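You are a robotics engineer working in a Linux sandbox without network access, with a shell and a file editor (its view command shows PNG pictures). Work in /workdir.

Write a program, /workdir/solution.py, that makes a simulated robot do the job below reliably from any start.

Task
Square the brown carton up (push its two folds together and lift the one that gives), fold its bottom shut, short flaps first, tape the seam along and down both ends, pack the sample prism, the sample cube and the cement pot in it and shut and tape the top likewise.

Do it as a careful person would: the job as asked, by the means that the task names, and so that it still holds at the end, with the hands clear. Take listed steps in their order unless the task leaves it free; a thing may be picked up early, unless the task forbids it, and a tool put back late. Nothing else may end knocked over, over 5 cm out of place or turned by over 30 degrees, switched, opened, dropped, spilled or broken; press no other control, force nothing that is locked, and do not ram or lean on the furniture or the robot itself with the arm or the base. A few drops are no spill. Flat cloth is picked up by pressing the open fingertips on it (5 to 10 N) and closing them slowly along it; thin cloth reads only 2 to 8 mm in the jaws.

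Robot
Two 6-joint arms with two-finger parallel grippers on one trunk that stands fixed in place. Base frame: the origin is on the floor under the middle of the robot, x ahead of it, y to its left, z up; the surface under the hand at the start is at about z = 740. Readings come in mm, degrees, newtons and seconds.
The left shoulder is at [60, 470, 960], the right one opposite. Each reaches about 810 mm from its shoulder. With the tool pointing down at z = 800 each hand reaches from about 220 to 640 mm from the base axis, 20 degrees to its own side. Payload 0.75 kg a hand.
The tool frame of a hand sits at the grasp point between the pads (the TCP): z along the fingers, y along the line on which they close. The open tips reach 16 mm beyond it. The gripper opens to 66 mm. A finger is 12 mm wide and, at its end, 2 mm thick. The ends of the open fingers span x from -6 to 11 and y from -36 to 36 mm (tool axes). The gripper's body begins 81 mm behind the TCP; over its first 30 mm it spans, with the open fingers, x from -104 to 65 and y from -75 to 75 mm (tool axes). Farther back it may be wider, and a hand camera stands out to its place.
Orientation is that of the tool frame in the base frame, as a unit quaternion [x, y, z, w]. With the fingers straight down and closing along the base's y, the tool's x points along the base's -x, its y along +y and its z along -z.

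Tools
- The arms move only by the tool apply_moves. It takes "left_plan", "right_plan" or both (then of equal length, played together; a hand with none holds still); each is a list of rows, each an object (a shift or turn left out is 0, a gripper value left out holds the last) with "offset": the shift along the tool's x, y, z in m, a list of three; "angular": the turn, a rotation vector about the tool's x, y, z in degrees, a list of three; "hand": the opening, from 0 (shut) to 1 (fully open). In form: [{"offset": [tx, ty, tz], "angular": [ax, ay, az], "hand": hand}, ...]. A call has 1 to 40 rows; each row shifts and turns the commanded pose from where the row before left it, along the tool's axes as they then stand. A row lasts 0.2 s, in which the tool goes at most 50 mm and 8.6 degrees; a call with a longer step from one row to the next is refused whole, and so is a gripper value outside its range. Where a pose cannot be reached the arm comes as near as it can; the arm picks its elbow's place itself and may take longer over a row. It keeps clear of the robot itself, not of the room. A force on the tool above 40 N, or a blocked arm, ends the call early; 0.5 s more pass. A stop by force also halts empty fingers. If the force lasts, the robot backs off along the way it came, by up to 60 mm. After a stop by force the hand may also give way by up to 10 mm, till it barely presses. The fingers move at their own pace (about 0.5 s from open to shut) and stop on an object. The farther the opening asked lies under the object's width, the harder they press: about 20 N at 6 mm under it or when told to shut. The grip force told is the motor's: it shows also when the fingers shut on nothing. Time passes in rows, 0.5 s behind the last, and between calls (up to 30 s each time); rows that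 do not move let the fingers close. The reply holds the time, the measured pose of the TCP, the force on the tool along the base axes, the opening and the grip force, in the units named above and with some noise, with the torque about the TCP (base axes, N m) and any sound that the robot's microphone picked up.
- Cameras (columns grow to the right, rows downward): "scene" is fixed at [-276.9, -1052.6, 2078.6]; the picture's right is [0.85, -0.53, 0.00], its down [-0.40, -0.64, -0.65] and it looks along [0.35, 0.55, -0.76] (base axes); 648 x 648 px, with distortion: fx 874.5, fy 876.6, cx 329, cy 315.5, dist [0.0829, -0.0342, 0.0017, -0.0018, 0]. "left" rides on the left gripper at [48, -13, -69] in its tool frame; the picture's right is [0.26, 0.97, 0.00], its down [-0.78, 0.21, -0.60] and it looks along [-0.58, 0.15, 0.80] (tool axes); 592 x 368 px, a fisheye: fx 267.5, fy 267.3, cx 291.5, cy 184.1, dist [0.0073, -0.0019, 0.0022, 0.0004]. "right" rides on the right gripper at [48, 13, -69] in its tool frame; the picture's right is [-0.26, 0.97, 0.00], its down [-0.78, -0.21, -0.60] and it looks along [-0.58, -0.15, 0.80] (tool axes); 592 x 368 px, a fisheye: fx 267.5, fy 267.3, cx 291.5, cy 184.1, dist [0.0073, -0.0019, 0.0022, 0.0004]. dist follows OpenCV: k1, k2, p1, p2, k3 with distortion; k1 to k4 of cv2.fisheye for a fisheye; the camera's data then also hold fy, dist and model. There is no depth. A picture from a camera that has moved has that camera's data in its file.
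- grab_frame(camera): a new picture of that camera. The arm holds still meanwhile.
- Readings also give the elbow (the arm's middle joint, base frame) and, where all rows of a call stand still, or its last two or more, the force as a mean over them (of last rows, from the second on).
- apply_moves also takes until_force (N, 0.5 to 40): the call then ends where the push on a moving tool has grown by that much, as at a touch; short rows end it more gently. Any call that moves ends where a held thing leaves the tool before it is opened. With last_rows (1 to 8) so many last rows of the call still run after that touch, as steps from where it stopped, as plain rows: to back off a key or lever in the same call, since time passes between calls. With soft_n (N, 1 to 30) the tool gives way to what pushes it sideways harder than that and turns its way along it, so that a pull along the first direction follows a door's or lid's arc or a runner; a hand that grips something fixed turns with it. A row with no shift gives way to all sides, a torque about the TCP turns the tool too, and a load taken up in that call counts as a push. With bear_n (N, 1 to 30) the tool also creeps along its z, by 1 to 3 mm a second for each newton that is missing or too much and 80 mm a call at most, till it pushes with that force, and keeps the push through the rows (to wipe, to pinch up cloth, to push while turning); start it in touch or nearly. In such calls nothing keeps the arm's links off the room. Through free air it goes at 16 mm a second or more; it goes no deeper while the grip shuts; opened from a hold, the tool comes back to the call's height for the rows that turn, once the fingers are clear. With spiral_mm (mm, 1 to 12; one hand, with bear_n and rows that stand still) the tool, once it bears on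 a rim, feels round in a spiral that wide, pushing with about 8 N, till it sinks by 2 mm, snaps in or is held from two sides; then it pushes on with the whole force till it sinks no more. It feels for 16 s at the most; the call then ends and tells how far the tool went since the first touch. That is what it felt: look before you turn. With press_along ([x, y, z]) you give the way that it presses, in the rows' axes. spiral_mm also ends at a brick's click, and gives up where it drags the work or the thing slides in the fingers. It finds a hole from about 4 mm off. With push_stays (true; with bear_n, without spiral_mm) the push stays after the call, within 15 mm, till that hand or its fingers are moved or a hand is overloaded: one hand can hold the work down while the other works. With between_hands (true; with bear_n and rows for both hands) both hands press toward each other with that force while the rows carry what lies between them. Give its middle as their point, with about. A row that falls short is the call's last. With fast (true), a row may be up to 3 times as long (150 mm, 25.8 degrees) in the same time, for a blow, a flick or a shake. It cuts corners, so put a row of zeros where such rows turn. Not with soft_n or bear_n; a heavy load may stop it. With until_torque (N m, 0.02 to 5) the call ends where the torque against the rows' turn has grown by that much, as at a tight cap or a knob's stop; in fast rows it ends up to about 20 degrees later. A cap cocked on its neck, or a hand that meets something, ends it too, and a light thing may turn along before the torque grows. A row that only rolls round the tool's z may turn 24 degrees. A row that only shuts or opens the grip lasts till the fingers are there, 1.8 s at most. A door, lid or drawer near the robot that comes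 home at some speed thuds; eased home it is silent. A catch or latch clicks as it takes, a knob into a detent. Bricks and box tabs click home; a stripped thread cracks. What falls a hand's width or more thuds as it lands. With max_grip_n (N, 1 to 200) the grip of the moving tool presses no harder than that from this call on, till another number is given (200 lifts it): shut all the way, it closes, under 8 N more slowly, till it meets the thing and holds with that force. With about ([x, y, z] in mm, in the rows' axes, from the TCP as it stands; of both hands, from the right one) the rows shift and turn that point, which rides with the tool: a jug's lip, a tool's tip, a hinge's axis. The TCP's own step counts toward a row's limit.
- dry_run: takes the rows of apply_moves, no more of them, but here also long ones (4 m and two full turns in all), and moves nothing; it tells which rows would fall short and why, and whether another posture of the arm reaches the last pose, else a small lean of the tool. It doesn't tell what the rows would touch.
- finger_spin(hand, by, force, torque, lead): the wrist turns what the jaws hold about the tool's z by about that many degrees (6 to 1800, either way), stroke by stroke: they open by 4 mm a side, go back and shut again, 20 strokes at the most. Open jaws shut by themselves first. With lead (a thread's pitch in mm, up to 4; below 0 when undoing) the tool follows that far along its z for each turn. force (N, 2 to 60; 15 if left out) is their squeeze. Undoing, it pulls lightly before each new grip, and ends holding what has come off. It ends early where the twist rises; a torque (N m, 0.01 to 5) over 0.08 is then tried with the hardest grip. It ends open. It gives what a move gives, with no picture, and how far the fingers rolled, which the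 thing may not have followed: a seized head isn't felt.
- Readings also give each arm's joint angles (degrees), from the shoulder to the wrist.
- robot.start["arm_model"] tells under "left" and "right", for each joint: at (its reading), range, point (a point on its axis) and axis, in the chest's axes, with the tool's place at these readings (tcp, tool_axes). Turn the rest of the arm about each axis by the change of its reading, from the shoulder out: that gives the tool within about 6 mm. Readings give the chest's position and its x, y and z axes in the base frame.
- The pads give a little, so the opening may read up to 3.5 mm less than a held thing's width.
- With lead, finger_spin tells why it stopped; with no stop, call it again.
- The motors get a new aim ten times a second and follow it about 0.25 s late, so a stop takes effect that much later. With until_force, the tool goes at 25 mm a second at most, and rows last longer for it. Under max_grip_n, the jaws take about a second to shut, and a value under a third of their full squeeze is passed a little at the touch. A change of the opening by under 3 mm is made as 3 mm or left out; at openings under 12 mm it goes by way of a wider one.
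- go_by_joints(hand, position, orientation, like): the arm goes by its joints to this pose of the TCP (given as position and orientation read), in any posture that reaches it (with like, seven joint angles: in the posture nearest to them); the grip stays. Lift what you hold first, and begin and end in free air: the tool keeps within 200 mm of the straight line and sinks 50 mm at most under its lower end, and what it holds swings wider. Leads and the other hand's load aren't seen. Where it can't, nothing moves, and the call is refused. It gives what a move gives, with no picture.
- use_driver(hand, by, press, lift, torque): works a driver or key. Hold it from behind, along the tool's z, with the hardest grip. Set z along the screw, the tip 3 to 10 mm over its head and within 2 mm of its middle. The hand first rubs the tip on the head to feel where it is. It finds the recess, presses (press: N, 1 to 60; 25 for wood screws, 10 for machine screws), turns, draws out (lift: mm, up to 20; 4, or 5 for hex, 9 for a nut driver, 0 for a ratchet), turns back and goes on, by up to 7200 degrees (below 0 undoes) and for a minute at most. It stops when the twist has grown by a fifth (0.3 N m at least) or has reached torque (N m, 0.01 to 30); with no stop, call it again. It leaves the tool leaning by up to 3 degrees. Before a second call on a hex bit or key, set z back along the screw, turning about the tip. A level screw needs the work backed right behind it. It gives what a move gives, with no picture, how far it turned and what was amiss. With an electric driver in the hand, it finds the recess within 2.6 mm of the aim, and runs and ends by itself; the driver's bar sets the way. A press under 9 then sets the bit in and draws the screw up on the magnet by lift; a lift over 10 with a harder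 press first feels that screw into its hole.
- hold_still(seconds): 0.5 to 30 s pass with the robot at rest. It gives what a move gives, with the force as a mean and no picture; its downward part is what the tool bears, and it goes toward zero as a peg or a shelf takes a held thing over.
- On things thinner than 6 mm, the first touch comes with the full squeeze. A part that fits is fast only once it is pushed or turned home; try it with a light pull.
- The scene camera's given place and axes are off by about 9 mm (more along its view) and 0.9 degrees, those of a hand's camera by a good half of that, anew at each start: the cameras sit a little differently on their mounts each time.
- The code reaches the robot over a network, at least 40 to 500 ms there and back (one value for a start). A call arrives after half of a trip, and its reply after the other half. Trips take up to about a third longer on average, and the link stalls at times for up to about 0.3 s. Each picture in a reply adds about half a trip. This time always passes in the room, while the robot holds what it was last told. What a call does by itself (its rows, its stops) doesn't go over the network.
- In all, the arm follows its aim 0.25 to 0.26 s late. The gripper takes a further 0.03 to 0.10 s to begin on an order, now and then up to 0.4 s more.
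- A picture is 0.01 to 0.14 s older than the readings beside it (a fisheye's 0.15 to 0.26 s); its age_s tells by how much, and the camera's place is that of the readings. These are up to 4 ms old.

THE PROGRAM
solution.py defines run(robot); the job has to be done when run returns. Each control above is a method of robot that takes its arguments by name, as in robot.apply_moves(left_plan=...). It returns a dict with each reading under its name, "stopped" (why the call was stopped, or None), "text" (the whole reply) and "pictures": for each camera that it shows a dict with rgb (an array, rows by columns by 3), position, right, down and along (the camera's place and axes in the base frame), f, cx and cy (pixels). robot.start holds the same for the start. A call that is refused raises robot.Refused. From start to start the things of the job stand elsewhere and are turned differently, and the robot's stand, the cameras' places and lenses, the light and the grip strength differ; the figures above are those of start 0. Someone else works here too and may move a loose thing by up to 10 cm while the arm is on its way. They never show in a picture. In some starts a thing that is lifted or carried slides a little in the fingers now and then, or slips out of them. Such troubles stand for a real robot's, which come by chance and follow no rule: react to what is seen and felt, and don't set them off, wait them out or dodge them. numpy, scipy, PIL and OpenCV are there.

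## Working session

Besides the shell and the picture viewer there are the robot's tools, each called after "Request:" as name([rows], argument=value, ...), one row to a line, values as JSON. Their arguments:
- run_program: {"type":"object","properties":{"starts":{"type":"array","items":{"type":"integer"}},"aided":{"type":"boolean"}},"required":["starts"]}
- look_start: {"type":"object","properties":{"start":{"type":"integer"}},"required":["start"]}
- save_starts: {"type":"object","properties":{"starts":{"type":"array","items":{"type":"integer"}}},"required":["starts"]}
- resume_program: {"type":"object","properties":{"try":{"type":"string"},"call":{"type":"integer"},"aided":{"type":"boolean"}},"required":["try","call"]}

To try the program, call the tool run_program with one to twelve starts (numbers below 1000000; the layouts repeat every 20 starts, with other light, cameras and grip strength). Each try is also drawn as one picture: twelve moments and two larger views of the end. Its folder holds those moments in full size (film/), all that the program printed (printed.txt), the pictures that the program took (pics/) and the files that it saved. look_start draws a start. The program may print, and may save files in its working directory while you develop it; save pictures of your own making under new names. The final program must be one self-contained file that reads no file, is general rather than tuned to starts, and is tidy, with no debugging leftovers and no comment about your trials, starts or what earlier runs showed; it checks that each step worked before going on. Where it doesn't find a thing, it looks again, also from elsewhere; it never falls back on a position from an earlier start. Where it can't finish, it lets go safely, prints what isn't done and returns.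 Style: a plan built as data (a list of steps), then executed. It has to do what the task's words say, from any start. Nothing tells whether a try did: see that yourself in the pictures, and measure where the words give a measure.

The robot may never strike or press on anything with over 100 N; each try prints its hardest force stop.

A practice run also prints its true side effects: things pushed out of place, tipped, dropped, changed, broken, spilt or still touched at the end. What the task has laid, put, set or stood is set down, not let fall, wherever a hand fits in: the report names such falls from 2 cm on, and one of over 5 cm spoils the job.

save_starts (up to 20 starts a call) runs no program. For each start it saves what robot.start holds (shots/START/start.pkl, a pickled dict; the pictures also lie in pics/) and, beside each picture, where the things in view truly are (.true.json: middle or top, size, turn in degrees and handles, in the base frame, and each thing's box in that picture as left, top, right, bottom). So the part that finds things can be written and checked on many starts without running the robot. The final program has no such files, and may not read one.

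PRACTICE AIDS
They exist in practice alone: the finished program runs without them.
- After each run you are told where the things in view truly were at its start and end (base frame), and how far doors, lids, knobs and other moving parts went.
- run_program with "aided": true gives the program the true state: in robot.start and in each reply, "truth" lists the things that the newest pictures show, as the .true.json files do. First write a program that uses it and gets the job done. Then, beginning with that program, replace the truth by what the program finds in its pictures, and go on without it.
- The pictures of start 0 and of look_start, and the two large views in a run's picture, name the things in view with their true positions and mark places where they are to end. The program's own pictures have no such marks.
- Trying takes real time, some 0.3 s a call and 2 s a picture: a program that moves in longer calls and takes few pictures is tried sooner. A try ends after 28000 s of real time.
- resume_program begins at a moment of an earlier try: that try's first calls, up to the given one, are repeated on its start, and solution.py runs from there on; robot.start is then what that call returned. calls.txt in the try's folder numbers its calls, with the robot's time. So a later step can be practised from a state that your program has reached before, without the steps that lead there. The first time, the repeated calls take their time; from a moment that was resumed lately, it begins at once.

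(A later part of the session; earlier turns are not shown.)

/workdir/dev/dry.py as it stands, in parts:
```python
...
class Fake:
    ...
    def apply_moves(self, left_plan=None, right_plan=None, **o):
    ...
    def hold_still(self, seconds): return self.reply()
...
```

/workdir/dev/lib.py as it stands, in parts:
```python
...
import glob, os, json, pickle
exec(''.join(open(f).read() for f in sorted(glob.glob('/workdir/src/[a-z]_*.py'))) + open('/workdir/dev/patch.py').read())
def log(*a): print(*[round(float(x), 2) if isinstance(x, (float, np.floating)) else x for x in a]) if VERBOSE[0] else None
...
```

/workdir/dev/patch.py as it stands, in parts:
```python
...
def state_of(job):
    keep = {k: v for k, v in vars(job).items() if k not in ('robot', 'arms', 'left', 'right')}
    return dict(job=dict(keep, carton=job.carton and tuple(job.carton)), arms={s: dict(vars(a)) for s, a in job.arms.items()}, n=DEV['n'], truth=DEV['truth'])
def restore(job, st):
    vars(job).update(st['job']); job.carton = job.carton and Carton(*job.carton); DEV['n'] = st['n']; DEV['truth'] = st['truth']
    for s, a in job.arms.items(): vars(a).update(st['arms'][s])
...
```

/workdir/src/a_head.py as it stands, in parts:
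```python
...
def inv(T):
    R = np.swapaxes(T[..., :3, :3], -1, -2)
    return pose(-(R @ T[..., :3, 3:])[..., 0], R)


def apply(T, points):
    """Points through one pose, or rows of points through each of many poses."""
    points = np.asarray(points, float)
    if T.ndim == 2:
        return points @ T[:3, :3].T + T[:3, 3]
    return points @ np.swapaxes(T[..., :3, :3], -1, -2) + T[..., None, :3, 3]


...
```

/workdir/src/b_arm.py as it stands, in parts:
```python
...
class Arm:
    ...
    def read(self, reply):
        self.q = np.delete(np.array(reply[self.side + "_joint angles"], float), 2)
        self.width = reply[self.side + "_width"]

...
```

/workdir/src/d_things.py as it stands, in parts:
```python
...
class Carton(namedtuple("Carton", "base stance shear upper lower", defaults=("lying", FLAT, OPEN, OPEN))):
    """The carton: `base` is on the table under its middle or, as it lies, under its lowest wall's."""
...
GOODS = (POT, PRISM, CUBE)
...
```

Request:
run_program(starts=[8,9,10,12,13,14], aided=true)

```text
start 8: the program ran to its end; ended at 2060 s after 1183 calls; force stops 0; side effects: none; picture: runs/083_start8/film.png
truly, at the start (base frame, mm): brown carton middle [321.0, -219.0, 742.0], turned -96.0 degrees; sample prism middle [458.0, 96.0, 760.0], turned -113.0 degrees; brown carton inside top [272.0, -214.0, 828.0], turned -96.0 degrees; sample cube middle [349.0, 70.0, 765.0], turned 178.0 degrees; cement pot middle [292.0, 173.0, 763.0], turned 91.0 degrees; brown carton back top flap middle [402.0, -398.0, 752.0], turned to 0.0 degrees (shut 90.0, open 0.0); brown carton back wall middle [304.0, -388.0, 752.0], turned to 178.0 degrees (shut 90.0, open 0.0); brown carton left wall middle [324.0, -184.0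, 749.0], turned to 2.0 degrees (shut 90.0, open 0.0); brown carton right top flap middle [395.0, -433.0, 745.0], turned to -0.0 degrees (shut 90.0, open 0.0); brown carton right wall middle [300.0, -423.0, 745.0], turned to 2.0 degrees (shut 90.0, open 0.0); brown carton left top flap middle [419.0, -194.0, 749.0], turned to 0.0 degrees (shut 90.0, open 0.0); brown carton left bottom flap middle [230.0, -175.0, 749.0], turned to 0.0 degrees (shut 90.0, open 0.0); brown carton back bottom flap middle [205.0, -378.0, 752.0], turned to 0.0 degrees (shut 90.0, open 0.0); brown carton front top flap middle [419.0, -229.0, 742.0], turned to 0.0 degrees (shut 90.0, open 0.0); brown carton right bottom flap middle [206.0, -414.0, 745.0], turned to -0.0 degrees (shut 90.0, open 0.0); brown carton front bottom flap middle [223.0, -209.0, 742.0], turned to 0.0 degrees (shut 90.0, open 0.0)
truly, at the end (base frame, mm): brown carton middle [409.0, -74.0, 797.0], turned -90.0 degrees; blue tape gun middle [456.0, -612.0, 769.0], turned 9.0 degrees; brown carton right top flap middle [321.0, -156.0, 848.0], turned to 90.9 degrees (shut 90.0, open 0.0)
truly, parts that move: brown carton back top flap turns from 90 (shut) to 0 (open) degrees: 0 at the start, -0.7 to 90.3 on the way, 90.3 at the end; brown carton back wall turns from 90 (shut) to 0 (open) degrees: 178 at the start, 45.4 to 178 on the way, 92.3 at the end; brown carton left wall turns from 90 (shut) to 0 (open) degrees: 2 at the start, 2 to 134.6 on the way, 87.7 at the end; brown carton right top flap turns from 90 (shut) to 0 (open) degrees: -0 at the start, -0 to 157.1 on the way, 90.9 at the end; brown carton right wall turns from 90 (shut) to 0 (open) degrees: 2 at the start, 2 to 134.6 on the way, 87.7 at the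 end; brown carton left top flap turns from 90 (shut) to 0 (open) degrees: 0 at the start, 0 to 114.3 on the way, 90 at the end; brown carton left bottom flap turns from 90 (shut) to 0 (open) degrees: 0 at the start, 0 to 160.1 on the way, 89.7 at the end; brown carton back bottom flap turns from 90 (shut) to 0 (open) degrees: 0 at the start, -0.5 to 90.3 on the way, 90 at the end
make room: the sample prism is no longer under the hand
make room: the sample prism is no longer under the hand

start 9: the program ran to its end; ended at 867 s after 499 calls; force stops 0; side effects: none; picture: runs/083_start9/film.png
truly, at the start (base frame, mm): brown carton middle [359.0, -145.0, 742.0], turned -55.0 degrees; sample prism middle [501.0, 235.0, 760.0], turned -130.0 degrees; brown carton inside top [318.0, -173.0, 828.0], turned -55.0 degrees; sample cube middle [297.0, 252.0, 765.0], turned -109.0 degrees; cement pot middle [487.0, 65.0, 763.0], turned 34.0 degrees; brown carton left bottom flap middle [261.0, -170.0, 749.0], turned to 0.0 degrees (shut 90.0, open 0.0); brown carton left wall middle [339.0, -116.0, 749.0], turned to 2.0 degrees (shut 90.0, open 0.0); brown carton front bottom flap middle [277.0, -201.0, 742.0], turned to 0.0 degrees (shut 90.0, open 0.0); brown carton left top flap middle [417.0, -62.0, 749.0], turned to 0.0 degrees (shut 90.0, open 0.0); brown carton front top flap middle [440.0, -88.0, 742.0], turned to 0.0 degrees (shut 90.0, open 0.0); brown carton back bottom flap middle [374.0, -340.0, 752.0], turned to 0.0 degrees (shut 90.0, open 0.0); brown carton back wall middle [455.0, -284.0, 752.0], turned to 178.0 degrees (shut 90.0, open 0.0); brown carton right bottom flap middle [397.0, -367.0, 745.0], turned to -0.0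 degrees (shut 90.0, open 0.0); brown carton back top flap middle [537.0, -228.0, 752.0], turned to 0.0 degrees (shut 90.0, open 0.0); brown carton right wall middle [475.0, -313.0, 745.0], turned to 2.0 degrees (shut 90.0, open 0.0)
truly, at the end (base frame, mm): brown carton middle [198.0, -92.0, 881.0], turned -92.0 degrees; sample prism middle [501.0, 235.0, 760.0], turned -130.0 degrees; brown carton inside top [285.0, -95.0, 931.0], turned -92.0 degrees; sample cube middle [300.0, 280.0, 765.0], turned -128.0 degrees; cement pot middle [519.0, 128.0, 763.0], turned 14.0 degrees; brown carton right bottom flap middle [283.0, -177.0, 933.0], turned to 90.8 degrees (shut 90.0, open 0.0); brown carton right wall middle [280.0, -220.0, 881.0], turned to 87.7 degrees (shut 90.0, open 0.0); blue tape gun middle [379.0, -502.0, 767.0], turned -48.0 degrees; brown carton back bottom flap middle [340.0, -104.0, 967.0], turned to 46.4 degrees (shut 90.0, open 0.0); brown carton front bottom flap middle [233.0, -93.0, 963.0], turned to 53.4 degrees (shut 90.0, open 0.0)
truly, parts that move: brown carton left bottom flap turns from 90 (shut) to 0 (open) degrees: 0 at the start, 0 to 159.7 on the way, 91.3 at the end; brown carton left wall turns from 90 (shut) to 0 (open) degrees: 2 at the start, 2 to 134.3 on the way, 87.7 at the end; brown carton front bottom flap turns from 90 (shut) to 0 (open) degrees: 0 at the start, 0 to 90.3 on the way, 53.4 at the end; brown carton left top flap turns from 90 (shut) to 0 (open) degrees: 0 at the start, 0 to 0 on the way, 0 at the end; brown carton front top flap turns from 90 (shut) to 0 (open) degrees: 0 at the start, -0.3 to 3 on the way, 2.9 at the end; brown carton back bottom flap turns from 90 (shut) to 0 (open) degrees: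 0 at the start, 0 to 90.3 on the way, 46.4 at the end; brown carton back wall turns from 90 (shut) to 0 (open) degrees: 178 at the start, 45.7 to 178 on the way, 92.3 at the end; brown carton right bottom flap turns from 90 (shut) to 0 (open) degrees: -0 at the start, -0 to 157.6 on the way, 90.8 at the end
take gun: stopped in row 5 (right hand): the held thing left the tool
take gun: the tape gun cannot be found
take gun: the tape gun cannot be found
take gun: the tape gun cannot be found
not done: shut bottom; take gun; tape bottom; gun back; check bottom; turn upright; pack prism; pack cube; pack pot; shut top; take gun again; tape top; gun back again; check top; hands clear

start 10: the program ran to its end; ended at 1617 s after 1125 calls; force stops 0; side effects: none; picture: runs/083_start10/film.png
truly, at the start (base frame, mm): brown carton middle [376.0, -222.0, 742.0], turned -83.0 degrees; sample prism middle [555.0, 40.0, 760.0], turned -159.0 degrees; brown carton inside top [327.0, -227.0, 828.0], turned -83.0 degrees; sample cube middle [316.0, 174.0, 765.0], turned -27.0 degrees; cement pot middle [314.0, 5.0, 763.0], turned 93.0 degrees; brown carton back wall middle [396.0, -390.0, 752.0], turned to 178.0 degrees (shut 90.0, open 0.0); brown carton back top flap middle [494.0, -379.0, 752.0], turned to 0.0 degrees (shut 90.0, open 0.0); brown carton back bottom flap middle [298.0, -402.0, 752.0], turned to 0.0 degrees (shut 90.0, open 0.0); brown carton left wall middle [372.0, -187.0, 749.0], turned to 2.0 degrees (shut 90.0, open 0.0); brown carton left top flap middle [466.0, -176.0, 749.0], turned to 0.0 degrees (shut 90.0, open 0.0); brown carton front top flap middle [474.0, -210.0, 742.0], turned to 0.0 degrees (shut 90.0, open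 0.0); brown carton left bottom flap middle [278.0, -198.0, 749.0], turned to 0.0 degrees (shut 90.0, open 0.0); brown carton front bottom flap middle [278.0, -233.0, 742.0], turned to 0.0 degrees (shut 90.0, open 0.0); blue tape gun middle [548.0, -618.0, 769.0], turned 30.0 degrees; leaflet middle [766.0, -228.0, 873.0], turned -91.0 degrees
truly, at the end (base frame, mm): brown carton middle [393.0, -83.0, 797.0], turned -93.0 degrees; brown carton right top flap middle [300.0, -160.0, 849.0], turned to 90.0 degrees (shut 90.0, open 0.0)
truly, parts that move: brown carton back wall turns from 90 (shut) to 0 (open) degrees: 178 at the start, 46.4 to 178 on the way, 92.3 at the end; brown carton back top flap turns from 90 (shut) to 0 (open) degrees: 0 at the start, -0.6 to 90.3 on the way, 90.3 at the end; brown carton back bottom flap turns from 90 (shut) to 0 (open) degrees: 0 at the start, -6.5 to 90.3 on the way, 90 at the end; brown carton left wall turns from 90 (shut) to 0 (open) degrees: 2 at the start, 2 to 133.6 on the way, 87.7 at the end; brown carton left top flap turns from 90 (shut) to 0 (open) degrees: 0 at the start, 0 to 112.6 on the way, 90 at the end; brown carton front top flap turns from 90 (shut) to 0 (open) degrees: 0 at the start, -0.5 to 90.5 on the way, 90 at the end; brown carton left bottom flap turns from 90 (shut) to 0 (open) degrees: 0 at the start, 0 to 159 on the way, 89.7 at the end; brown carton front bottom flap turns from 90 (shut) to 0 (open) degrees: 0 at the start, -6 to 90.3 on the way, 90 at the end

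start 12: the program crashed; ended at 306 s after 232 calls; force stops 0; side effects: sp cube was dropped, not set down; sample cube was let fall 6 cm into its place; picture: runs/083_start12/film.png
truly, at the start (base frame, mm): brown carton middle [264.0, -231.0, 742.0], turned -101.0 degrees; sample prism middle [405.0, 203.0, 760.0], turned 169.0 degrees; brown carton inside top [215.0, -222.0, 828.0], turned -101.0 degrees; sample cube middle [340.0, -43.0, 765.0], turned -169.0 degrees; cement pot middle [319.0, 97.0, 763.0], turned 141.0 degrees; brown carton left wall middle [271.0, -197.0, 749.0], turned to 2.0 degrees (shut 90.0, open 0.0); brown carton left top flap middle [364.0, -216.0, 749.0], turned to 0.0 degrees (shut 90.0, open 0.0); brown carton front top flap middle [361.0, -251.0, 742.0], turned to 0.0 degrees (shut 90.0, open 0.0); brown carton back top flap middle [327.0, -417.0, 752.0], turned to 0.0 degrees (shut 90.0, open 0.0); brown carton back wall middle [230.0, -398.0, 752.0], turned to 178.0 degrees (shut 90.0, open 0.0); brown carton left bottom flap middle [177.0, -178.0, 749.0], turned to 0.0 degrees (shut 90.0, open 0.0); brown carton right top flap middle [316.0, -451.0, 745.0], turned to -0.0 degrees (shut 90.0, open 0.0); brown carton right wall middle [223.0, -433.0, 745.0], turned to 2.0 degrees (shut 90.0, open 0.0); brown carton front bottom flap middle [167.0, -212.0, 742.0], turned to 0.0 degrees (shut 90.0, open 0.0); brown carton back bottom flap middle [133.0, -378.0, 752.0], turned to 0.0 degrees (shut 90.0, open 0.0); leaflet middle [636.0, -195.0, 873.0], turned -69.0 degrees
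truly, at the end (base frame, mm): brown carton middle [264.0, -231.0, 742.0], turned -101.0 degrees; sample prism middle [433.0, 188.0, 760.0], turned 97.0 degrees; brown carton inside top [215.0, -222.0, 828.0], turned -101.0 degrees; sample cube middle [364.0, 3.0, 765.0], turned 83.0 degrees; cement pot middle [524.0, 132.0, 763.0], turned -170.0 degrees; brown carton left wall middle [271.0, -197.0, 749.0], turned to 2.0 degrees (shut 90.0, open 0.0); brown carton left top flap middle [364.0, -216.0, 749.0], turned to 0.0 degrees (shut 90.0, open 0.0); brown carton front top flap middle [361.0, -251.0, 742.0], turned to 0.0 degrees (shut 90.0, open 0.0); brown carton left bottom flap middle [177.0, -178.0, 749.0], turned to 0.0 degrees (shut 90.0, open 0.0); brown carton front bottom flap middle [167.0, -212.0, 742.0], turned to 0.0 degrees (shut 90.0, open 0.0); leaflet middle [636.0, -195.0, 873.0], turned -69.0 degrees; brown carton back wall middle [230.0, -398.0, 752.0], turned to 178.0 degrees (shut 90.0, open 0.0); brown carton back top flap middle [327.0, -417.0, 752.0], turned to 0.0 degrees (shut 90.0, open 0.0); brown carton back bottom flap middle [133.0, -378.0, 752.0], turned to 0.0 degrees (shut 90.0, open 0.0); brown carton right wall middle [223.0, -433.0, 745.0], turned to 2.0 degrees (shut 90.0, open 0.0); brown carton right top flap middle [316.0, -451.0, 745.0], turned to -0.0 degrees (shut 90.0, open 0.0)
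truly, parts that move: brown carton left wall turns from 90 (shut) to 0 (open) degrees: 2 at the start, 2 to 2 on the way, 2 at the end; brown carton left top flap turns from 90 (shut) to 0 (open) degrees: 0 at the start, 0 to 0 on the way, 0 at the end; brown carton front top flap turns from 90 (shut) to 0 (open) degrees: 0 at the start, 0 to 0 on the way, 0 at the end; brown carton back top flap turns from 90 (shut) to 0 (open) degrees: 0 at the start, 0 to 0 on the way, 0 at the end; brown carton back wall turns from 90 (shut) to 0 (open) degrees: 178 at the start, 178 to 178 on the way, 178 at the end; brown carton left bottom flap turns from 90 (shut) to 0 (open) degrees: 0 at the start, 0 to 0 on the way, 0 at the end; brown carton right top flap turns from 90 (shut) to 0 (open) degrees: -0 at the start, -0 to -0 on the way, -0 at the end; brown carton right wall turns from 90 (shut) to 0 (open) degrees: 2 at the start, 2 to 2 on the way, 2 at the end
make room: stopped in row 8 (left hand): the held thing left the tool
ame, 'clock', int(DEV['clock']), 'cpu', int(_time.process_time()))
                             ~~~~^^^^^^^^^^^^^^^^
  File "solution.py", line 2311, in mark
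    DEV['states'].append((name, DEV['n'], pickle.dumps(state_of(job))))
                                          ~~~~~~~~~~~~^^^^^^^^^^^^^^^
_pickle.PicklingError: Can't pickle <class '<run_path>.Good'>: import of module '<run_path>' failed

Traceback (most recent call last):
  File "solution.py", line 2326, in run
    if 'job' in DEV: mark(DEV['job'], 'end')
                     ~~~~^^^^^^^^^^^^^^^^^^^
  File "solution.py", line 2311, in mark
    DEV['states'].append((name, DEV['n'], pickle.dumps(state_of(job))))
                                          ~~~~~~~~~~~~^^^^^^^^^^^^^^^
_pickle.PicklingError: Can't pickle <class '<run_path>.Good'>: import of module '<run_path>' failed

start 13: the program ran to its end; ended at 1488 s after 1111 calls; force stops 0; side effects: none; picture: runs/083_start13/film.png
truly, at the start (base frame, mm): brown carton middle [447.0, -94.0, 742.0], turned -108.0 degrees; sample prism middle [496.0, 125.0, 760.0], turned -152.0 degrees; brown carton inside top [399.0, -79.0, 828.0], turned -108.0 degrees; sample cube middle [267.0, 158.0, 765.0], turned -87.0 degrees; cement pot middle [379.0, 236.0, 763.0], turned 70.0 degrees; brown carton left bottom flap middle [367.0, -32.0, 749.0], turned to 0.0 degrees (shut 90.0, open 0.0); brown carton front bottom flap middle [353.0, -64.0, 742.0], turned to 0.0 degrees (shut 90.0, open 0.0); brown carton left wall middle [458.0, -61.0, 749.0], turned to 2.0 degrees (shut 90.0, open 0.0); brown carton back bottom flap middle [300.0, -226.0, 752.0], turned to 0.0 degrees (shut 90.0, open 0.0); brown carton right bottom flap middle [293.0, -260.0, 745.0], turned to -0.0 degrees (shut 90.0, open 0.0); brown carton back wall middle [394.0, -256.0, 752.0], turned to 178.0 degrees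 (shut 90.0, open 0.0); brown carton left top flap middle [548.0, -90.0, 749.0], turned to 0.0 degrees (shut 90.0, open 0.0); brown carton right wall middle [383.0, -290.0, 745.0], turned to 2.0 degrees (shut 90.0, open 0.0); brown carton front top flap middle [541.0, -125.0, 742.0], turned to 0.0 degrees (shut 90.0, open 0.0); brown carton back top flap middle [488.0, -286.0, 752.0], turned to 0.0 degrees (shut 90.0, open 0.0); brown carton right top flap middle [474.0, -319.0, 745.0], turned to -0.0 degrees (shut 90.0, open 0.0)
truly, at the end (base frame, mm): brown carton middle [415.0, -78.0, 797.0], turned -91.0 degrees; blue tape gun middle [438.0, -570.0, 769.0], turned 3.0 degrees; brown carton right top flap middle [325.0, -158.0, 849.0], turned to 90.0 degrees (shut 90.0, open 0.0)
truly, parts that move: brown carton left bottom flap turns from 90 (shut) to 0 (open) degrees: 0 at the start, 0 to 159.4 on the way, 89.7 at the end; brown carton front bottom flap turns from 90 (shut) to 0 (open) degrees: 0 at the start, -1.5 to 90.3 on the way, 90 at the end; brown carton left wall turns from 90 (shut) to 0 (open) degrees: 2 at the start, 2 to 133.3 on the way, 87.8 at the end; brown carton back bottom flap turns from 90 (shut) to 0 (open) degrees: 0 at the start, -1.6 to 90.3 on the way, 89.9 at the end; brown carton right bottom flap turns from 90 (shut) to 0 (open) degrees: -0 at the start, -0 to 158.5 on the way, 89.7 at the end; brown carton back wall turns from 90 (shut) to 0 (open) degrees: 178 at the start, 46.7 to 178 on the way, 92.2 at the end; brown carton left top flap turns from 90 (shut) to 0 (open) degrees: 0 at the start, 0 to 114.8 on the way, 90 at the end; brown carton right wall turns from 90 (shut) to 0 (open) degrees: 2 at the start, 2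 to 133.3 on the way, 87.8 at the end
make room: the sample prism does not stay in its place
pack cube: the sample cube does not stay in its place

start 14: the program ran to its end; ended at 1623 s after 1121 calls; force stops 0; side effects: none; picture: runs/083_start14/film.png
truly, at the start (base frame, mm): brown carton middle [400.0, -165.0, 742.0], turned -90.0 degrees; sample prism middle [536.0, 168.0, 760.0], turned -50.0 degrees; brown carton inside top [350.0, -165.0, 828.0], turned -90.0 degrees; sample cube middle [318.0, 72.0, 765.0], turned -53.0 degrees; cement pot middle [417.0, 162.0, 763.0], turned 175.0 degrees; brown carton back wall middle [400.0, -335.0, 752.0], turned to 178.0 degrees (shut 90.0, open 0.0); brown carton right wall middle [400.0, -370.0, 745.0], turned to 2.0 degrees (shut 90.0, open 0.0); brown carton back top flap middle [499.0, -335.0, 752.0], turned to 0.0 degrees (shut 90.0, open 0.0); brown carton back bottom flap middle [301.0, -335.0, 752.0], turned to 0.0 degrees (shut 90.0, open 0.0); brown carton right top flap middle [495.0, -370.0, 745.0], turned to -0.0 degrees (shut 90.0, open 0.0); brown carton right bottom flap middle [305.0, -370.0, 745.0], turned to -0.0 degrees (shut 90.0, open 0.0); brown carton left wall middle [400.0, -130.0, 749.0], turned to 2.0 degrees (shut 90.0, open 0.0); brown carton front top flap middle [499.0, -165.0, 742.0], turned to 0.0 degrees (shut 90.0, open 0.0); brown carton front bottom flap middle [301.0, -165.0, 742.0], turned to 0.0 degrees (shut 90.0, open 0.0); brown carton left top flap middle [495.0, -130.0, 749.0], turned to 0.0 degrees (shut 90.0, open 0.0); brown carton left bottom flap middle [305.0, -130.0, 749.0], turned to 0.0 degrees (shut 90.0, open 0.0)
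truly, at the end (base frame, mm): brown carton middle [397.0, -86.0, 797.0], turned -93.0 degrees; blue tape gun middle [414.0, -608.0, 769.0], turned 10.0 degrees; brown carton right top flap middle [307.0, -158.0, 849.0], turned to 90.4 degrees (shut 90.0, open 0.0)
truly, parts that move: brown carton back wall turns from 90 (shut) to 0 (open) degrees: 178 at the start, 45.7 to 178 on the way, 88.5 at the end; brown carton right wall turns from 90 (shut) to 0 (open) degrees: 2 at the start, 2 to 134.3 on the way, 91.5 at the end; brown carton back top flap turns from 90 (shut) to 0 (open) degrees: 0 at the start, -0.7 to 90.3 on the way, 90.3 at the end; brown carton back bottom flap turns from 90 (shut) to 0 (open) degrees: 0 at the start, -3.4 to 90.4 on the way, 90 at the end; brown carton right top flap turns from 90 (shut) to 0 (open) degrees: -0 at the start, -0 to 158.6 on the way, 90.4 at the end; brown carton right bottom flap turns from 90 (shut) to 0 (open) degrees: -0 at the start, -0 to 158 on the way, 89.7 at the end; brown carton left wall turns from 90 (shut) to 0 (open) degrees: 2 at the start, 2 to 134.3 on the way, 91.5 at the end; brown carton front top flap turns from 90 (shut) to 0 (open) degrees: 0 at the start, -0.6 to 90.3 on the way, 90 at the end
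tape bottom: the tape has not been cut
```

```bash
cd /workdir; dev/s 83; W=200 dev/l 83 12 "= make" | grep -v "candidate" | tail -22
```

```text
083_start8: [1178] ===== hands clear clock 2055 cpu 100 | [1180] end clock 2060 cpu 100
     [208] TROUBLE the sample prism is no longer under the hand
     [235] TROUBLE the sample prism is no longer under the hand
083_start9: [472] ===== take gun clock 822 cpu 60 | [499] end clock 866 cpu 67
     [400]   ! {'stopped': 'stopped in row 5 (right hand): the held thing left the tool; the commanded pose is now the measured one'}
     [401] TROUBLE stopped in row 5 (right hand): the held thing left the tool
     [424] TROUBLE the tape gun cannot be found
     [448] TROUBLE the tape gun cannot be found
     [493] TROUBLE the tape gun cannot be found
083_start10: [1123] ===== hands clear clock 1612 cpu 103 | [1125] end clock 1617 cpu 103
083_start12:     DEV['step'] = step.name; mark(job, step.name); log('==== | 
     [228]   ! {'stopped': 'stopped in row 8 (left hand): the held thing left the tool; the commanded pose is now the measured one'}
     [229] TROUBLE stopped in row 8 (left hand): the held thing left the tool
     _pickle.PicklingError: Can't pickle <class '<run_path>.Good'>: import of module '<run_path>' failed
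083_start13: [1109] ===== hands clear clock 1483 cpu 99 | [1111] end clock 1487 cpu 99
     [169] TROUBLE the sample prism does not stay in its place
     [743] TROUBLE the sample cube does not stay in its place
083_start14: [1119] ===== hands clear clock 1619 cpu 110 | [1121] end clock 1623 cpu 110
     [521] TROUBLE the tape has not been cut
[139] ===== make room clock 192 cpu 31
[144] seen sample prism [398.61 200.39] 169.28 (24, 0.47) | true [405, 203, 760] yaw 169 tilt 0
[160] seen sample prism [403.02 199.81] 168.51 None | true [405, 203, 760] yaw 169 tilt 0
[163] seen sample prism [399.15 200.35] 169.12 (27, 0.53) | true [405, 203, 760] yaw 169 tilt 0
[169] seen sample prism [397.32 201.59] 168.67 (31, 0.6) | true [405, 203, 760] yaw 169 tilt 0
[174] held sample prism [400.65 200.24 838.47] width 39.8 | true [406, 202, 838] yaw 169 tilt 0
[174] aside sample prism [430. 190.] -82.12
[186] seen sample prism [430.24 188.91] 98.31 (27, 0.51) | true [433, 188, 760] yaw 97 tilt 0
[190] seen cement pot [317.3 95.24] 4.02 (31, 0.94) | true [319, 97, 763] yaw 141 tilt 0
[194] seen cement pot [316.69 95.59] 3.65 (26, 0.87) | true [319, 97, 763] yaw 141 tilt 0
[199] held cement pot [318.04 97.41 840.06] width 51 | true [319, 99, 840] yaw 141 tilt 1
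[199] aside cement pot [520. 130.] -36.47
[213] seen cement pot [521.27 129.07] 39.1 (26, 0.93) | true [524, 132, 763] yaw -170 tilt 0
[218] seen sample cube [339.44 -47.02] 10.17 (33, 0.59) | true [340, -43, 765] yaw -169 tilt 0
[224] seen sample cube [338.9 -42.89] 10.55 (25, 0.45) | true [340, -43, 765] yaw -169 tilt 0
[228] ! {'stopped': 'stopped in row 8 (left hand): the held thing left the tool; the commanded pose is now the measured one'}
[229] TROUBLE stopped in row 8 (left hand): the held thing left the tool
[229] Traceback (most recent call last):
_pickle.PicklingError: Can't pickle <class '<run_path>.Good'>: import of module '<run_path>' failed
```

```bash
cd /workdir; W=200 dev/l 83 9 "= take gun" | grep -v "candidate" | head -14; echo; W=200 dev/l 79 4 "= make" | grep -v "candidate" | tail -12
```

```text
[385] ===== take gun clock 674 cpu 46
[390] seen blue tape gun [ 461.48 -498.1 ] 1.25 (242, 0.78) | true [457, -499, 769] yaw 1 tilt 0
[398] gun width 21.9
[400] ! {'stopped': 'stopped in row 5 (right hand): the held thing left the tool; the commanded pose is now the measured one'}
[401] TROUBLE stopped in row 5 (right hand): the held thing left the tool
[401] ===== shut bottom clock 710 cpu 47
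[403] ===== take gun clock 714 cpu 47
[410] gun 0.87 [ 377.32 -506.4 ] -65.37 102 0.23
[417] gun 0.81 [ 378.02 -505.36] -67.96 90 0.23
[424] gun 0.77 [ 376.84 -505.94] -65.45 54 0.24
[424] TROUBLE the tape gun cannot be found
[424] ===== shut bottom clock 743 cpu 53
[427] ===== take gun clock 752 cpu 53
[434] gun 0.87 [ 376.89 -506.96] -64.99 107 0.25

[154] seen cement pot [390.68 238.05] -14.78 (31, 1) | true [389, 239, 763] yaw 21 tilt 0
[158] seen cement pot [390.86 238.57] -26.52 (26, 0.93) | true [389, 239, 763] yaw 21 tilt 0
[165] held cement pot [390.06 239.9 839.78] width 52.5 | true [387, 239, 841] yaw 21 tilt 0
[176] seen cement pot [388.43 269.32] -37.5 (28, 1) | true [386, 270, 763] yaw 5 tilt 0
[176] aside sample cube [540. 120.] -36.1
[180] seen sample cube [424.96 105.84] 68.82 (35, 0.65) | true [423, 108, 765] yaw 70 tilt 0
[186] seen sample cube [425.82 106.21] 69.09 (37, 0.67) | true [423, 108, 765] yaw 70 tilt 0
[191] ! {'stopped': 'stopped in row 7 (left hand): the held thing left the tool; the commanded pose is now the measured one'}
[192] TROUBLE stopped in row 7 (left hand): the held thing left the tool
[192] Traceback (most recent call last):
<run_path>.Trouble: stopped in row 7 (left hand): the held thing left the tool
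[192] end clock 289 cpu 31
```

```bash
cd /workdir; ls runs/083_start12/pics | tail -5; tail -12 runs/083_start12/calls.txt; ls runs/083_start12/film; python3 - <<'EOF'
import cv2,glob,numpy as np
fs=sorted(glob.glob('/workdir/runs/083_start12/pics/*.png'))[-2:]+sorted(glob.glob('/workdir/runs/083_start12/film/*.png'))[-1:]+sorted(glob.glob('/workdir/runs/083_start9/film/*.png'))[-1:]
ims=[cv2.resize(cv2.imread(f),(592,368)) for f in fs]
cv2.imwrite('/workdir/tmp/s.png',np.vstack([np.hstack(ims[:2]),np.hstack(ims[2:])]))
EOF
```

```text
248_left.png
254_left.json
254_left.png
260_left.json
260_left.png
218 291.3 s grab_frame
219 293.4 s apply_moves
220 294.5 s apply_moves
221 295.7 s apply_moves
222 296.9 s apply_moves
223 297.9 s hold_still
224 298.0 s grab_frame
225 299.9 s apply_moves
226 301.2 s apply_moves
227 302.4 s apply_moves
228 305.4 s apply_moves
229 306.2 s go_by_joints
00_0s.png
01_17s.png
02_32s.png
03_58s.png
04_87s.png
05_104s.png
06_131s.png
07_158s.png
08_182s.png
09_220s.png
10_259s.png
11_306s.png
```

View /workdir/tmp/s.png

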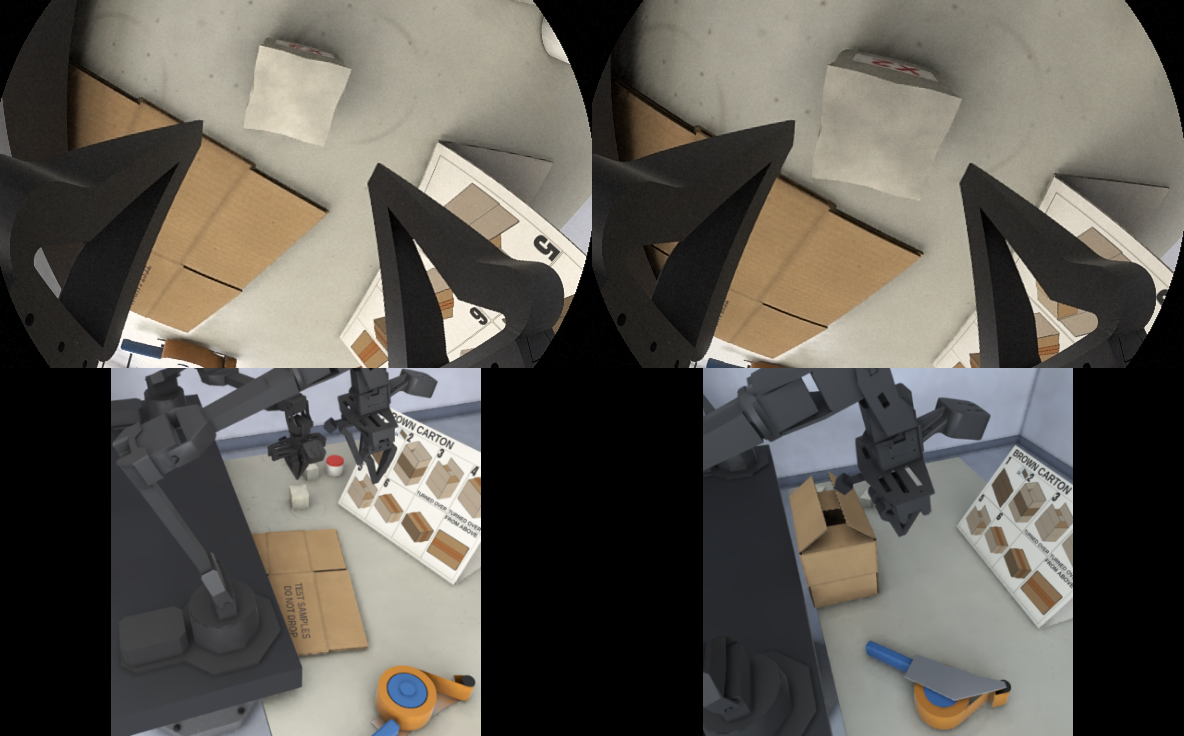

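```bash
cd /workdir; python3 - <<'EOF'
s=open('dev/patch.py').read()
s=s.replace("return dict(job=dict(keep, carton=job.carton and tuple(job.carton)),","return dict(job=dict(keep, carton=job.carton and tuple(job.carton), turning=job.turning and tuple(job.turning), holds={s: (getattr(g, 'name', g), H) for s, (g, H) in job.holds.items()}),")
s=s.replace("job.carton = job.carton and Carton(*job.carton);","job.carton = job.carton and Carton(*job.carton); job.turning = job.turning and Carton(*job.turning); job.holds = {s: ({x.name: x for x in GOODS}.get(g, g), H) for s, (g, H) in job.holds.items()};")
open('dev/patch.py','w').write(s)
EOF
cat > solution.py <<'EOF'
def run(robot):
    s=robot.start
    print({k:s[k] for k in ('left_position','left_orientation','left_width','left_gripper_force','left_force')})
    import numpy as np
    from scipy.spatial.transform import Rotation as R
    up=R.from_quat(s['left_orientation']).inv().apply([0,0,1])
    for i in range(3):
        r=robot.apply_moves(left_plan=[{'offset':(up*0.0115).tolist()}]*7+[{}])
        print(r['stopped'],r['left_position'],r['left_width'],r['left_gripper_force'],[ (t['centre'],t.get('tilt')) for t in r['truth'] if 'cube' in t['name']])
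        if r['stopped']: break
EOF
```

```text
(no output)
```

Request:
resume_program(try="runs/083_start12", call=227, aided=true)

```text
start 12: the program ran to its end; ended at 306 s after 2 calls; force stops 0; side effects: sample cube was let fall 5 cm into its place; picture: runs/084_start12/film.png
truly, at the start (base frame, mm): brown carton middle [264.0, -231.0, 742.0], turned -101.0 degrees; sample prism middle [405.0, 203.0, 760.0], turned 169.0 degrees; brown carton inside top [215.0, -222.0, 828.0], turned -101.0 degrees; sample cube middle [340.0, -43.0, 765.0], turned -169.0 degrees; cement pot middle [319.0, 97.0, 763.0], turned 141.0 degrees; brown carton left wall middle [271.0, -197.0, 749.0], turned to 2.0 degrees (shut 90.0, open 0.0); brown carton left top flap middle [364.0, -216.0, 749.0], turned to 0.0 degrees (shut 90.0, open 0.0); brown carton front top flap middle [361.0, -251.0, 742.0], turned to 0.0 degrees (shut 90.0, open 0.0); brown carton back top flap middle [327.0, -417.0, 752.0], turned to 0.0 degrees (shut 90.0, open 0.0); brown carton back wall middle [230.0, -398.0, 752.0], turned to 178.0 degrees (shut 90.0, open 0.0); brown carton left bottom flap middle [177.0, -178.0, 749.0], turned to 0.0 degrees (shut 90.0, open 0.0); brown carton right top flap middle [316.0, -451.0, 745.0], turned to -0.0 degrees (shut 90.0, open 0.0); brown carton right wall middle [223.0, -433.0, 745.0], turned to 2.0 degrees (shut 90.0, open 0.0); brown carton front bottom flap middle [167.0, -212.0, 742.0], turned to 0.0 degrees (shut 90.0, open 0.0); brown carton back bottom flap middle [133.0, -378.0, 752.0], turned to 0.0 degrees (shut 90.0, open 0.0); leaflet middle [636.0, -195.0, 873.0], turned -69.0 degrees
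truly, at the end (base frame, mm): brown carton middle [264.0, -231.0, 742.0], turned -101.0 degrees; sample prism middle [433.0, 187.0, 760.0], turned 98.0 degrees; brown carton inside top [215.0, -222.0, 828.0], turned -101.0 degrees; sample cube middle [337.0, -34.0, 765.0], turned -170.0 degrees; cement pot middle [524.0, 134.0, 763.0], turned -170.0 degrees; brown carton left wall middle [271.0, -197.0, 749.0], turned to 2.0 degrees (shut 90.0, open 0.0); brown carton left top flap middle [364.0, -216.0, 749.0], turned to 0.0 degrees (shut 90.0, open 0.0); brown carton left bottom flap middle [177.0, -178.0, 749.0], turned to 0.0 degrees (shut 90.0, open 0.0); brown carton front top flap middle [361.0, -251.0, 742.0], turned to 0.0 degrees (shut 90.0, open 0.0); brown carton front bottom flap middle [167.0, -212.0, 742.0], turned to 0.0 degrees (shut 90.0, open 0.0); leaflet middle [636.0, -195.0, 873.0], turned -69.0 degrees; brown carton back wall middle [230.0, -398.0, 752.0], turned to 178.0 degrees (shut 90.0, open 0.0); brown carton back top flap middle [327.0, -417.0, 752.0], turned to 0.0 degrees (shut 90.0, open 0.0); brown carton back bottom flap middle [133.0, -378.0, 752.0], turned to 0.0 degrees (shut 90.0, open 0.0); brown carton right top flap middle [316.0, -451.0, 745.0], turned to -0.0 degrees (shut 90.0, open 0.0); brown carton right wall middle [223.0, -433.0, 745.0], turned to 2.0 degrees (shut 90.0, open 0.0)
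truly, parts that move: brown carton left wall turns from 90 (shut) to 0 (open) degrees: 2 at the start, 2 to 2 on the way, 2 at the end; brown carton left top flap turns from 90 (shut) to 0 (open) degrees: 0 at the start, 0 to 0 on the way, 0 at the end; brown carton front top flap turns from 90 (shut) to 0 (open) degrees: 0 at the start, 0 to 0 on the way, 0 at the end; brown carton back top flap turns from 90 (shut) to 0 (open) degrees: 0 at the start, 0 to 0 on the way, 0 at the end; brown carton back wall turns from 90 (shut) to 0 (open) degrees: 178 at the start, 178 to 178 on the way, 178 at the end; brown carton left bottom flap turns from 90 (shut) to 0 (open) degrees: 0 at the start, 0 to 0 on the way, 0 at the end; brown carton right top flap turns from 90 (shut) to 0 (open) degrees: -0 at the start, -0 to -0 on the way, -0 at the end; brown carton right wall turns from 90 (shut) to 0 (open) degrees: 2 at the start, 2 to 2 on the way, 2 at the end
{'left_position': [341.2, -47.0, 786.6], 'left_orientation': [0.638, 0.77, 0.005, 0.004], 'left_width': 49.6, 'left_gripper_force': 21.1, 'left_force': [1.0, -0.2, 4.7]}
None [338.0, -41.4, 841.5] 49.6 21.0 [([337.0, -37.0, 813.0], 2)]
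stopped in row 5 (left hand): the held thing left the tool; the commanded pose is now the measured one [340.2, -45.7, 904.4] 0.0 16.7 [([337.0, -34.0, 765.0], 0)]
```

```bash
cd /workdir; cat > solution.py <<'EOF'
def run(robot):
    s=robot.start
    import numpy as np
    from scipy.spatial.transform import Rotation as R
    up=R.from_quat(s['left_orientation']).inv().apply([0,0,1])
    def show(tag,r):
        c=[ (t['centre'],t.get('tilt')) for t in r['truth'] if 'cube' in t['name']]
        print(tag,round(r['clock'],1),str(r['stopped'])[:50],r['left_position'][2],r['left_width'],r['left_gripper_force'],c, c and round(r['left_position'][2]-c[0][0][2],1))
    def lift(n,d): 
        r=robot.apply_moves(left_plan=[{'offset':(up*d).tolist()}]*n+[{}]); show('lift',r); return r
    lift(4,0.010)
    for i in range(4): show('hold',robot.hold_still(seconds=1.5))
    for i in range(5):
        if lift(2,0.010)['stopped']: break
EOF
```

```text
(no output)
```

Request:
resume_program(try="runs/083_start12", call=227, aided=true)

```text
start 12: the program ran to its end; ended at 315 s after 8 calls; force stops 0; side effects: sp cube was dropped, not set down; sample cube was let fall 7 cm into its place; picture: runs/085_start12/film.png
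truly, at the start (base frame, mm): brown carton middle [264.0, -231.0, 742.0], turned -101.0 degrees; sample prism middle [405.0, 203.0, 760.0], turned 169.0 degrees; brown carton inside top [215.0, -222.0, 828.0], turned -101.0 degrees; sample cube middle [340.0, -43.0, 765.0], turned -169.0 degrees; cement pot middle [319.0, 97.0, 763.0], turned 141.0 degrees; brown carton left wall middle [271.0, -197.0, 749.0], turned to 2.0 degrees (shut 90.0, open 0.0); brown carton left top flap middle [364.0, -216.0, 749.0], turned to 0.0 degrees (shut 90.0, open 0.0); brown carton front top flap middle [361.0, -251.0, 742.0], turned to 0.0 degrees (shut 90.0, open 0.0); brown carton back top flap middle [327.0, -417.0, 752.0], turned to 0.0 degrees (shut 90.0, open 0.0); brown carton back wall middle [230.0, -398.0, 752.0], turned to 178.0 degrees (shut 90.0, open 0.0); brown carton left bottom flap middle [177.0, -178.0, 749.0], turned to 0.0 degrees (shut 90.0, open 0.0); brown carton right top flap middle [316.0, -451.0, 745.0], turned to -0.0 degrees (shut 90.0, open 0.0); brown carton right wall middle [223.0, -433.0, 745.0], turned to 2.0 degrees (shut 90.0, open 0.0); brown carton front bottom flap middle [167.0, -212.0, 742.0], turned to 0.0 degrees (shut 90.0, open 0.0); brown carton back bottom flap middle [133.0, -378.0, 752.0], turned to 0.0 degrees (shut 90.0, open 0.0); leaflet middle [636.0, -195.0, 873.0], turned -69.0 degrees
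truly, at the end (base frame, mm): brown carton middle [264.0, -231.0, 742.0], turned -101.0 degrees; sample prism middle [433.0, 187.0, 760.0], turned 98.0 degrees; brown carton inside top [215.0, -222.0, 828.0], turned -101.0 degrees; sample cube middle [322.0, 15.0, 765.0], turned -171.0 degrees; cement pot middle [524.0, 134.0, 763.0], turned -170.0 degrees; brown carton left wall middle [271.0, -197.0, 749.0], turned to 2.0 degrees (shut 90.0, open 0.0); brown carton left top flap middle [364.0, -216.0, 749.0], turned to 0.0 degrees (shut 90.0, open 0.0); brown carton left bottom flap middle [177.0, -178.0, 749.0], turned to 0.0 degrees (shut 90.0, open 0.0); brown carton front top flap middle [361.0, -251.0, 742.0], turned to 0.0 degrees (shut 90.0, open 0.0); brown carton front bottom flap middle [167.0, -212.0, 742.0], turned to 0.0 degrees (shut 90.0, open 0.0); leaflet middle [636.0, -195.0, 873.0], turned -69.0 degrees; brown carton back wall middle [230.0, -398.0, 752.0], turned to 178.0 degrees (shut 90.0, open 0.0); brown carton back top flap middle [327.0, -417.0, 752.0], turned to 0.0 degrees (shut 90.0, open 0.0); brown carton back bottom flap middle [133.0, -378.0, 752.0], turned to 0.0 degrees (shut 90.0, open 0.0); brown carton right top flap middle [316.0, -451.0, 745.0], turned to -0.0 degrees (shut 90.0, open 0.0); brown carton right wall middle [223.0, -433.0, 745.0], turned to 2.0 degrees (shut 90.0, open 0.0)
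truly, parts that move: brown carton left wall turns from 90 (shut) to 0 (open) degrees: 2 at the start, 2 to 2 on the way, 2 at the end; brown carton left top flap turns from 90 (shut) to 0 (open) degrees: 0 at the start, 0 to 0 on the way, 0 at the end; brown carton front top flap turns from 90 (shut) to 0 (open) degrees: 0 at the start, 0 to 0 on the way, 0 at the end; brown carton back top flap turns from 90 (shut) to 0 (open) degrees: 0 at the start, 0 to 0 on the way, 0 at the end; brown carton back wall turns from 90 (shut) to 0 (open) degrees: 178 at the start, 178 to 178 on the way, 178 at the end; brown carton left bottom flap turns from 90 (shut) to 0 (open) degrees: 0 at the start, 0 to 0 on the way, 0 at the end; brown carton right top flap turns from 90 (shut) to 0 (open) degrees: -0 at the start, -0 to -0 on the way, -0 at the end; brown carton right wall turns from 90 (shut) to 0 (open) degrees: 2 at the start, 2 to 2 on the way, 2 at the end
lift 303.0 None 798.1 49.6 21.0 [([335.0, -34.0, 777.0], 2)] 21.1
hold 305.0 None 799.1 49.6 21.2 [([335.0, -34.0, 778.0], 2)] 21.1
hold 307.1 None 800.5 49.6 21.0 [([335.0, -35.0, 779.0], 2)] 21.5
hold 309.1 None 801.3 49.6 21.3 [([336.0, -35.0, 780.0], 2)] 21.3
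hold 311.2 None 802.5 49.6 21.0 [([336.0, -35.0, 781.0], 2)] 21.5
lift 312.4 None 818.6 49.6 21.1 [([336.0, -36.0, 797.0], 2)] 21.6
lift 313.5 None 838.7 49.6 20.8 [([336.0, -36.0, 817.0], 2)] 21.7
lift 314.8 stopped in row 3 (left hand): the held thing left  869.0 0.0 16.7 [([322.0, 15.0, 765.0], 90)] 104.0
```

```bash
cd /workdir; W=150 dev/l 83 8 "= make" | grep -v "candidate" | sed -n '1,/= open/p' | head -50; echo; W=150 dev/l 83 13 "= make" | grep -v "candidate" | sed -n '1,/= open/p' | head -30;  W=150 dev/l 83 13 "= pack cube" | grep -v "candidate" | sed -n '1,/= pack pot/p' | head -30
```

```text
[137] ===== make room clock 238 cpu 31
[143] seen sample cube [338.73 80.42] 85.46 (17, 0.24) | true [288, 87, 765] yaw 178 tilt 0
[159] seen sample cube [289.8 84.12] -2.55 None | true [288, 87, 765] yaw 178 tilt 0
[163] seen sample cube [289.83 82.78] -2.6 (31, 0.61) | true [288, 87, 765] yaw 178 tilt 0
[167] seen sample cube [289.07 82.95] -3.08 (24, 0.49) | true [288, 87, 765] yaw 178 tilt 0
[174] held sample cube [289.01 84.71 841.41] width 49.6 | true [287, 88, 841] yaw 178 tilt 0
[174] aside sample cube [410. 260.] -30.96
[186] seen sample cube [410.42 259.08] 58.55 (34, 0.61) | true [408, 263, 765] yaw -121 tilt 0
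[191] seen sample prism [459.09 94.83] 66.83 (68, 0.62) | true [458, 96, 760] yaw -113 tilt 0
[198] seen sample prism [435.65 114.52] 68.57 (71, 0.74) | true [435, 117, 760] yaw -112 tilt 0
[202] seen sample prism [435.08 115.68] 68.66 (35, 0.69) | true [435, 117, 760] yaw -112 tilt 0
[208] seen sample prism [440.64 131.12] 69.3 (19, 0.4) | true [435, 117, 760] yaw -112 tilt 0
[208] TROUBLE the sample prism is no longer under the hand
[208] ===== make room clock 351 cpu 34
[225] carton lying [ 321.52 -221.46] -95.73 shear 2.2 [0 0 0 0] (18, 'lr', 249, 0.98) front wall [ 322. -221. 742.] | true [321, -219, 742] yaw -96 ti
[229] seen sample prism [435.03 116.6 ] 68.95 (31, 0.61) | true [435, 117, 760] yaw -112 tilt 0
[235] seen sample prism [439.46 128.47] 69.26 (19, 0.4) | true [435, 117, 760] yaw -112 tilt 0
[235] TROUBLE the sample prism is no longer under the hand
[235] ===== make room clock 395 cpu 36
[252] carton lying [ 321.3 -221.3] -95.76 shear 2.2 [0 0 0 0] (18, 'lr', 251, 0.98) front wall [ 321. -221. 742.] | true [321, -219, 742] yaw -96 tilt
[256] seen sample prism [435.63 116.63] 68.93 (32, 0.6) | true [435, 117, 760] yaw -112 tilt 0
[260] seen sample prism [433.17 112. ] 69.1 (19, 0.37) | true [435, 117, 760] yaw -112 tilt 0
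[266] held sample prism [435.59 118.76 834.98] width 39.7 | true [433, 119, 835] yaw -112 tilt 0
[266] aside sample prism [470. 180.] -125.27
[278] seen sample prism [470.03 181.23] 54.92 (33, 0.62) | true [469, 181, 760] yaw -126 tilt 0
[282] seen cement pot [292.43 169.35] -7.42 (30, 1) | true [292, 173, 763] yaw 91 tilt 0
[288] seen cement pot [291.75 169.75] -10.49 (29, 0.94) | true [292, 173, 763] yaw 91 tilt 0
[295] held cement pot [290.63 171.13 841.72] width 50.8 | true [290, 174, 842] yaw 91 tilt 1
[295] aside cement pot [290. 270.] -41.01
[306] seen cement pot [290.77 270.76] 37.81 (31, 1) | true [290, 274, 763] yaw 148 tilt 0
[307] ===== open clock 522 cpu 39

[142] ===== make room clock 196 cpu 30
[147] seen sample prism [491.72 125.72] 27.97 (65, 0.73) | true [496, 125, 760] yaw -152 tilt 0
[156] seen sample prism [432.9 190.18] 11.92 (27, 0.68) | true [494, 202, 760] yaw -168 tilt 0
[160] seen sample prism [446.45 192.86] 11.89 (30, 0.53) | true [494, 202, 760] yaw -168 tilt 0
[163] seen sample prism [460.04 195.24] 12.07 (41, 0.72) | true [494, 202, 760] yaw -168 tilt 0
[166] seen sample prism [474.07 198.02] 12.34 (43, 0.75) | true [494, 202, 760] yaw -168 tilt 0
[169] seen sample prism [488.75 201.49] 12.66 (51, 0.89) | true [494, 202, 760] yaw -168 tilt 0
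[169] TROUBLE the sample prism does not stay in its place
[169] ===== make room clock 228 cpu 31
[184] carton lying [444.02 -94.43] -107.65 shear 2.2 [0 0 0 0] (18, 'lr', 287, 1) front wall [444. -94. 742.] | true [447, -94, 742] yaw -108 tilt 0 2
[189] seen cement pot [375.22 236.28] -10.73 (31, 1) | true [379, 236, 763] yaw 70 tilt 0
[193] seen cement pot [374.24 236.98] -16.25 (29, 0.94) | true [379, 236, 763] yaw 70 tilt 0
[199] held cement pot [373.1 236.58 842.34] width 50.8 | true [376, 237, 842] yaw 70 tilt 1
[199] aside cement pot [380. 270.] -32.01
[210] seen cement pot [380.47 270.83] -39.25 (30, 1) | true [384, 271, 763] yaw 49 tilt 0
[214] seen sample cube [264.49 157.78] 3.75 (32, 0.57) | true [267, 158, 765] yaw -87 tilt 0
[219] seen sample cube [263.95 158.06] 2.99 (23, 0.41) | true [267, 158, 765] yaw -87 tilt 0
[224] held sample cube [262.6 159.36 842.15] width 49.7 | true [266, 158, 842] yaw -87 tilt 1
[224] aside sample cube [280. 280.] -40.82
[237] seen sample cube [279.56 277.91] -40.84 (32, 0.57) | true [283, 278, 765] yaw -131 tilt 0
[238] ===== open clock 317 cpu 34
[655] ===== pack cube clock 919 cpu 67
[662] seen sample cube [279.38 278.72] -40.62 (28, 0.5) | true [283, 278, 765] yaw -131 tilt 0
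[680] seen sample cube [279.02 278.05] 50.21 None | true [283, 278, 765] yaw -131 tilt 0 OLD1
[683] seen sample cube [278.96 279.12] 49.1 (27, 0.48) | true [283, 278, 765] yaw -131 tilt 0
[701] seen sample cube [278.6 278.45] 50.91 None | true [283, 278, 765] yaw -131 tilt 0 OLD1
[704] seen sample cube [278.4 279.66] 48.36 (24, 0.43) | true [283, 278, 765] yaw -131 tilt 0
[722] seen sample cube [278.4 278.12] 50.21 None | true [283, 278, 765] yaw -131 tilt 0 OLD1
[725] seen sample cube [279.28 279.19] 49.53 (28, 0.5) | true [283, 278, 765] yaw -131 tilt 0
[743] seen sample cube [278.82 278.51] 50.27 None | true [283, 278, 765] yaw -131 tilt 0 OLD1
[743] TROUBLE the sample cube does not stay in its place
[743] ===== pack cube clock 1000 cpu 74
[757] carton upright [326.65 -78.92] -90.54 shear 92 [-1 -2 1 0] (18, 'lr', 209, 0.95) front wall [413. -77. 798.] | true [416, -77, 797] yaw -91 87.9
[762] seen sample cube [278.97 279.4 ] 49.34 (25, 0.45) | true [283, 278, 765] yaw -131 tilt 0
[780] seen sample cube [278.82 278.19] 50.16 None | true [283, 278, 765] yaw -131 tilt 0 OLD1
[783] seen sample cube [278.97 279.04] 49.42 (28, 0.5) | true [283, 278, 765] yaw -131 tilt 0
[801] seen sample cube [278.75 278.71] 50.09 None | true [283, 278, 765] yaw -131 tilt 0 OLD1
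[804] seen sample cube [278.78 279.58] 47.94 (29, 0.52) | true [283, 278, 765] yaw -131 tilt 0
[808] seen sample cube [277.96 280.92] 47.18 (27, 0.48) | true [283, 278, 765] yaw -131 tilt 0
[813] held sample cube [279.09 279.3 843.9 ] width 49.7 | true [285, 279, 844] yaw -131 tilt 0
[818] carton upright [326.86 -79.42] -90.82 shear 92 [ 0 -2 2 0] (18, 'l', 90, 0.97) front wall [414. -78. 798.] | true [416, -77, 797] yaw -91 87.9 0
[832] seen sample cube [320.6 -97.34] -0.69 None | true [326, -98, 771] yaw -180 tilt 5
[832] shown 49 1 0.03 0
[832] ===== pack pot clock 1107 cpu 80
```

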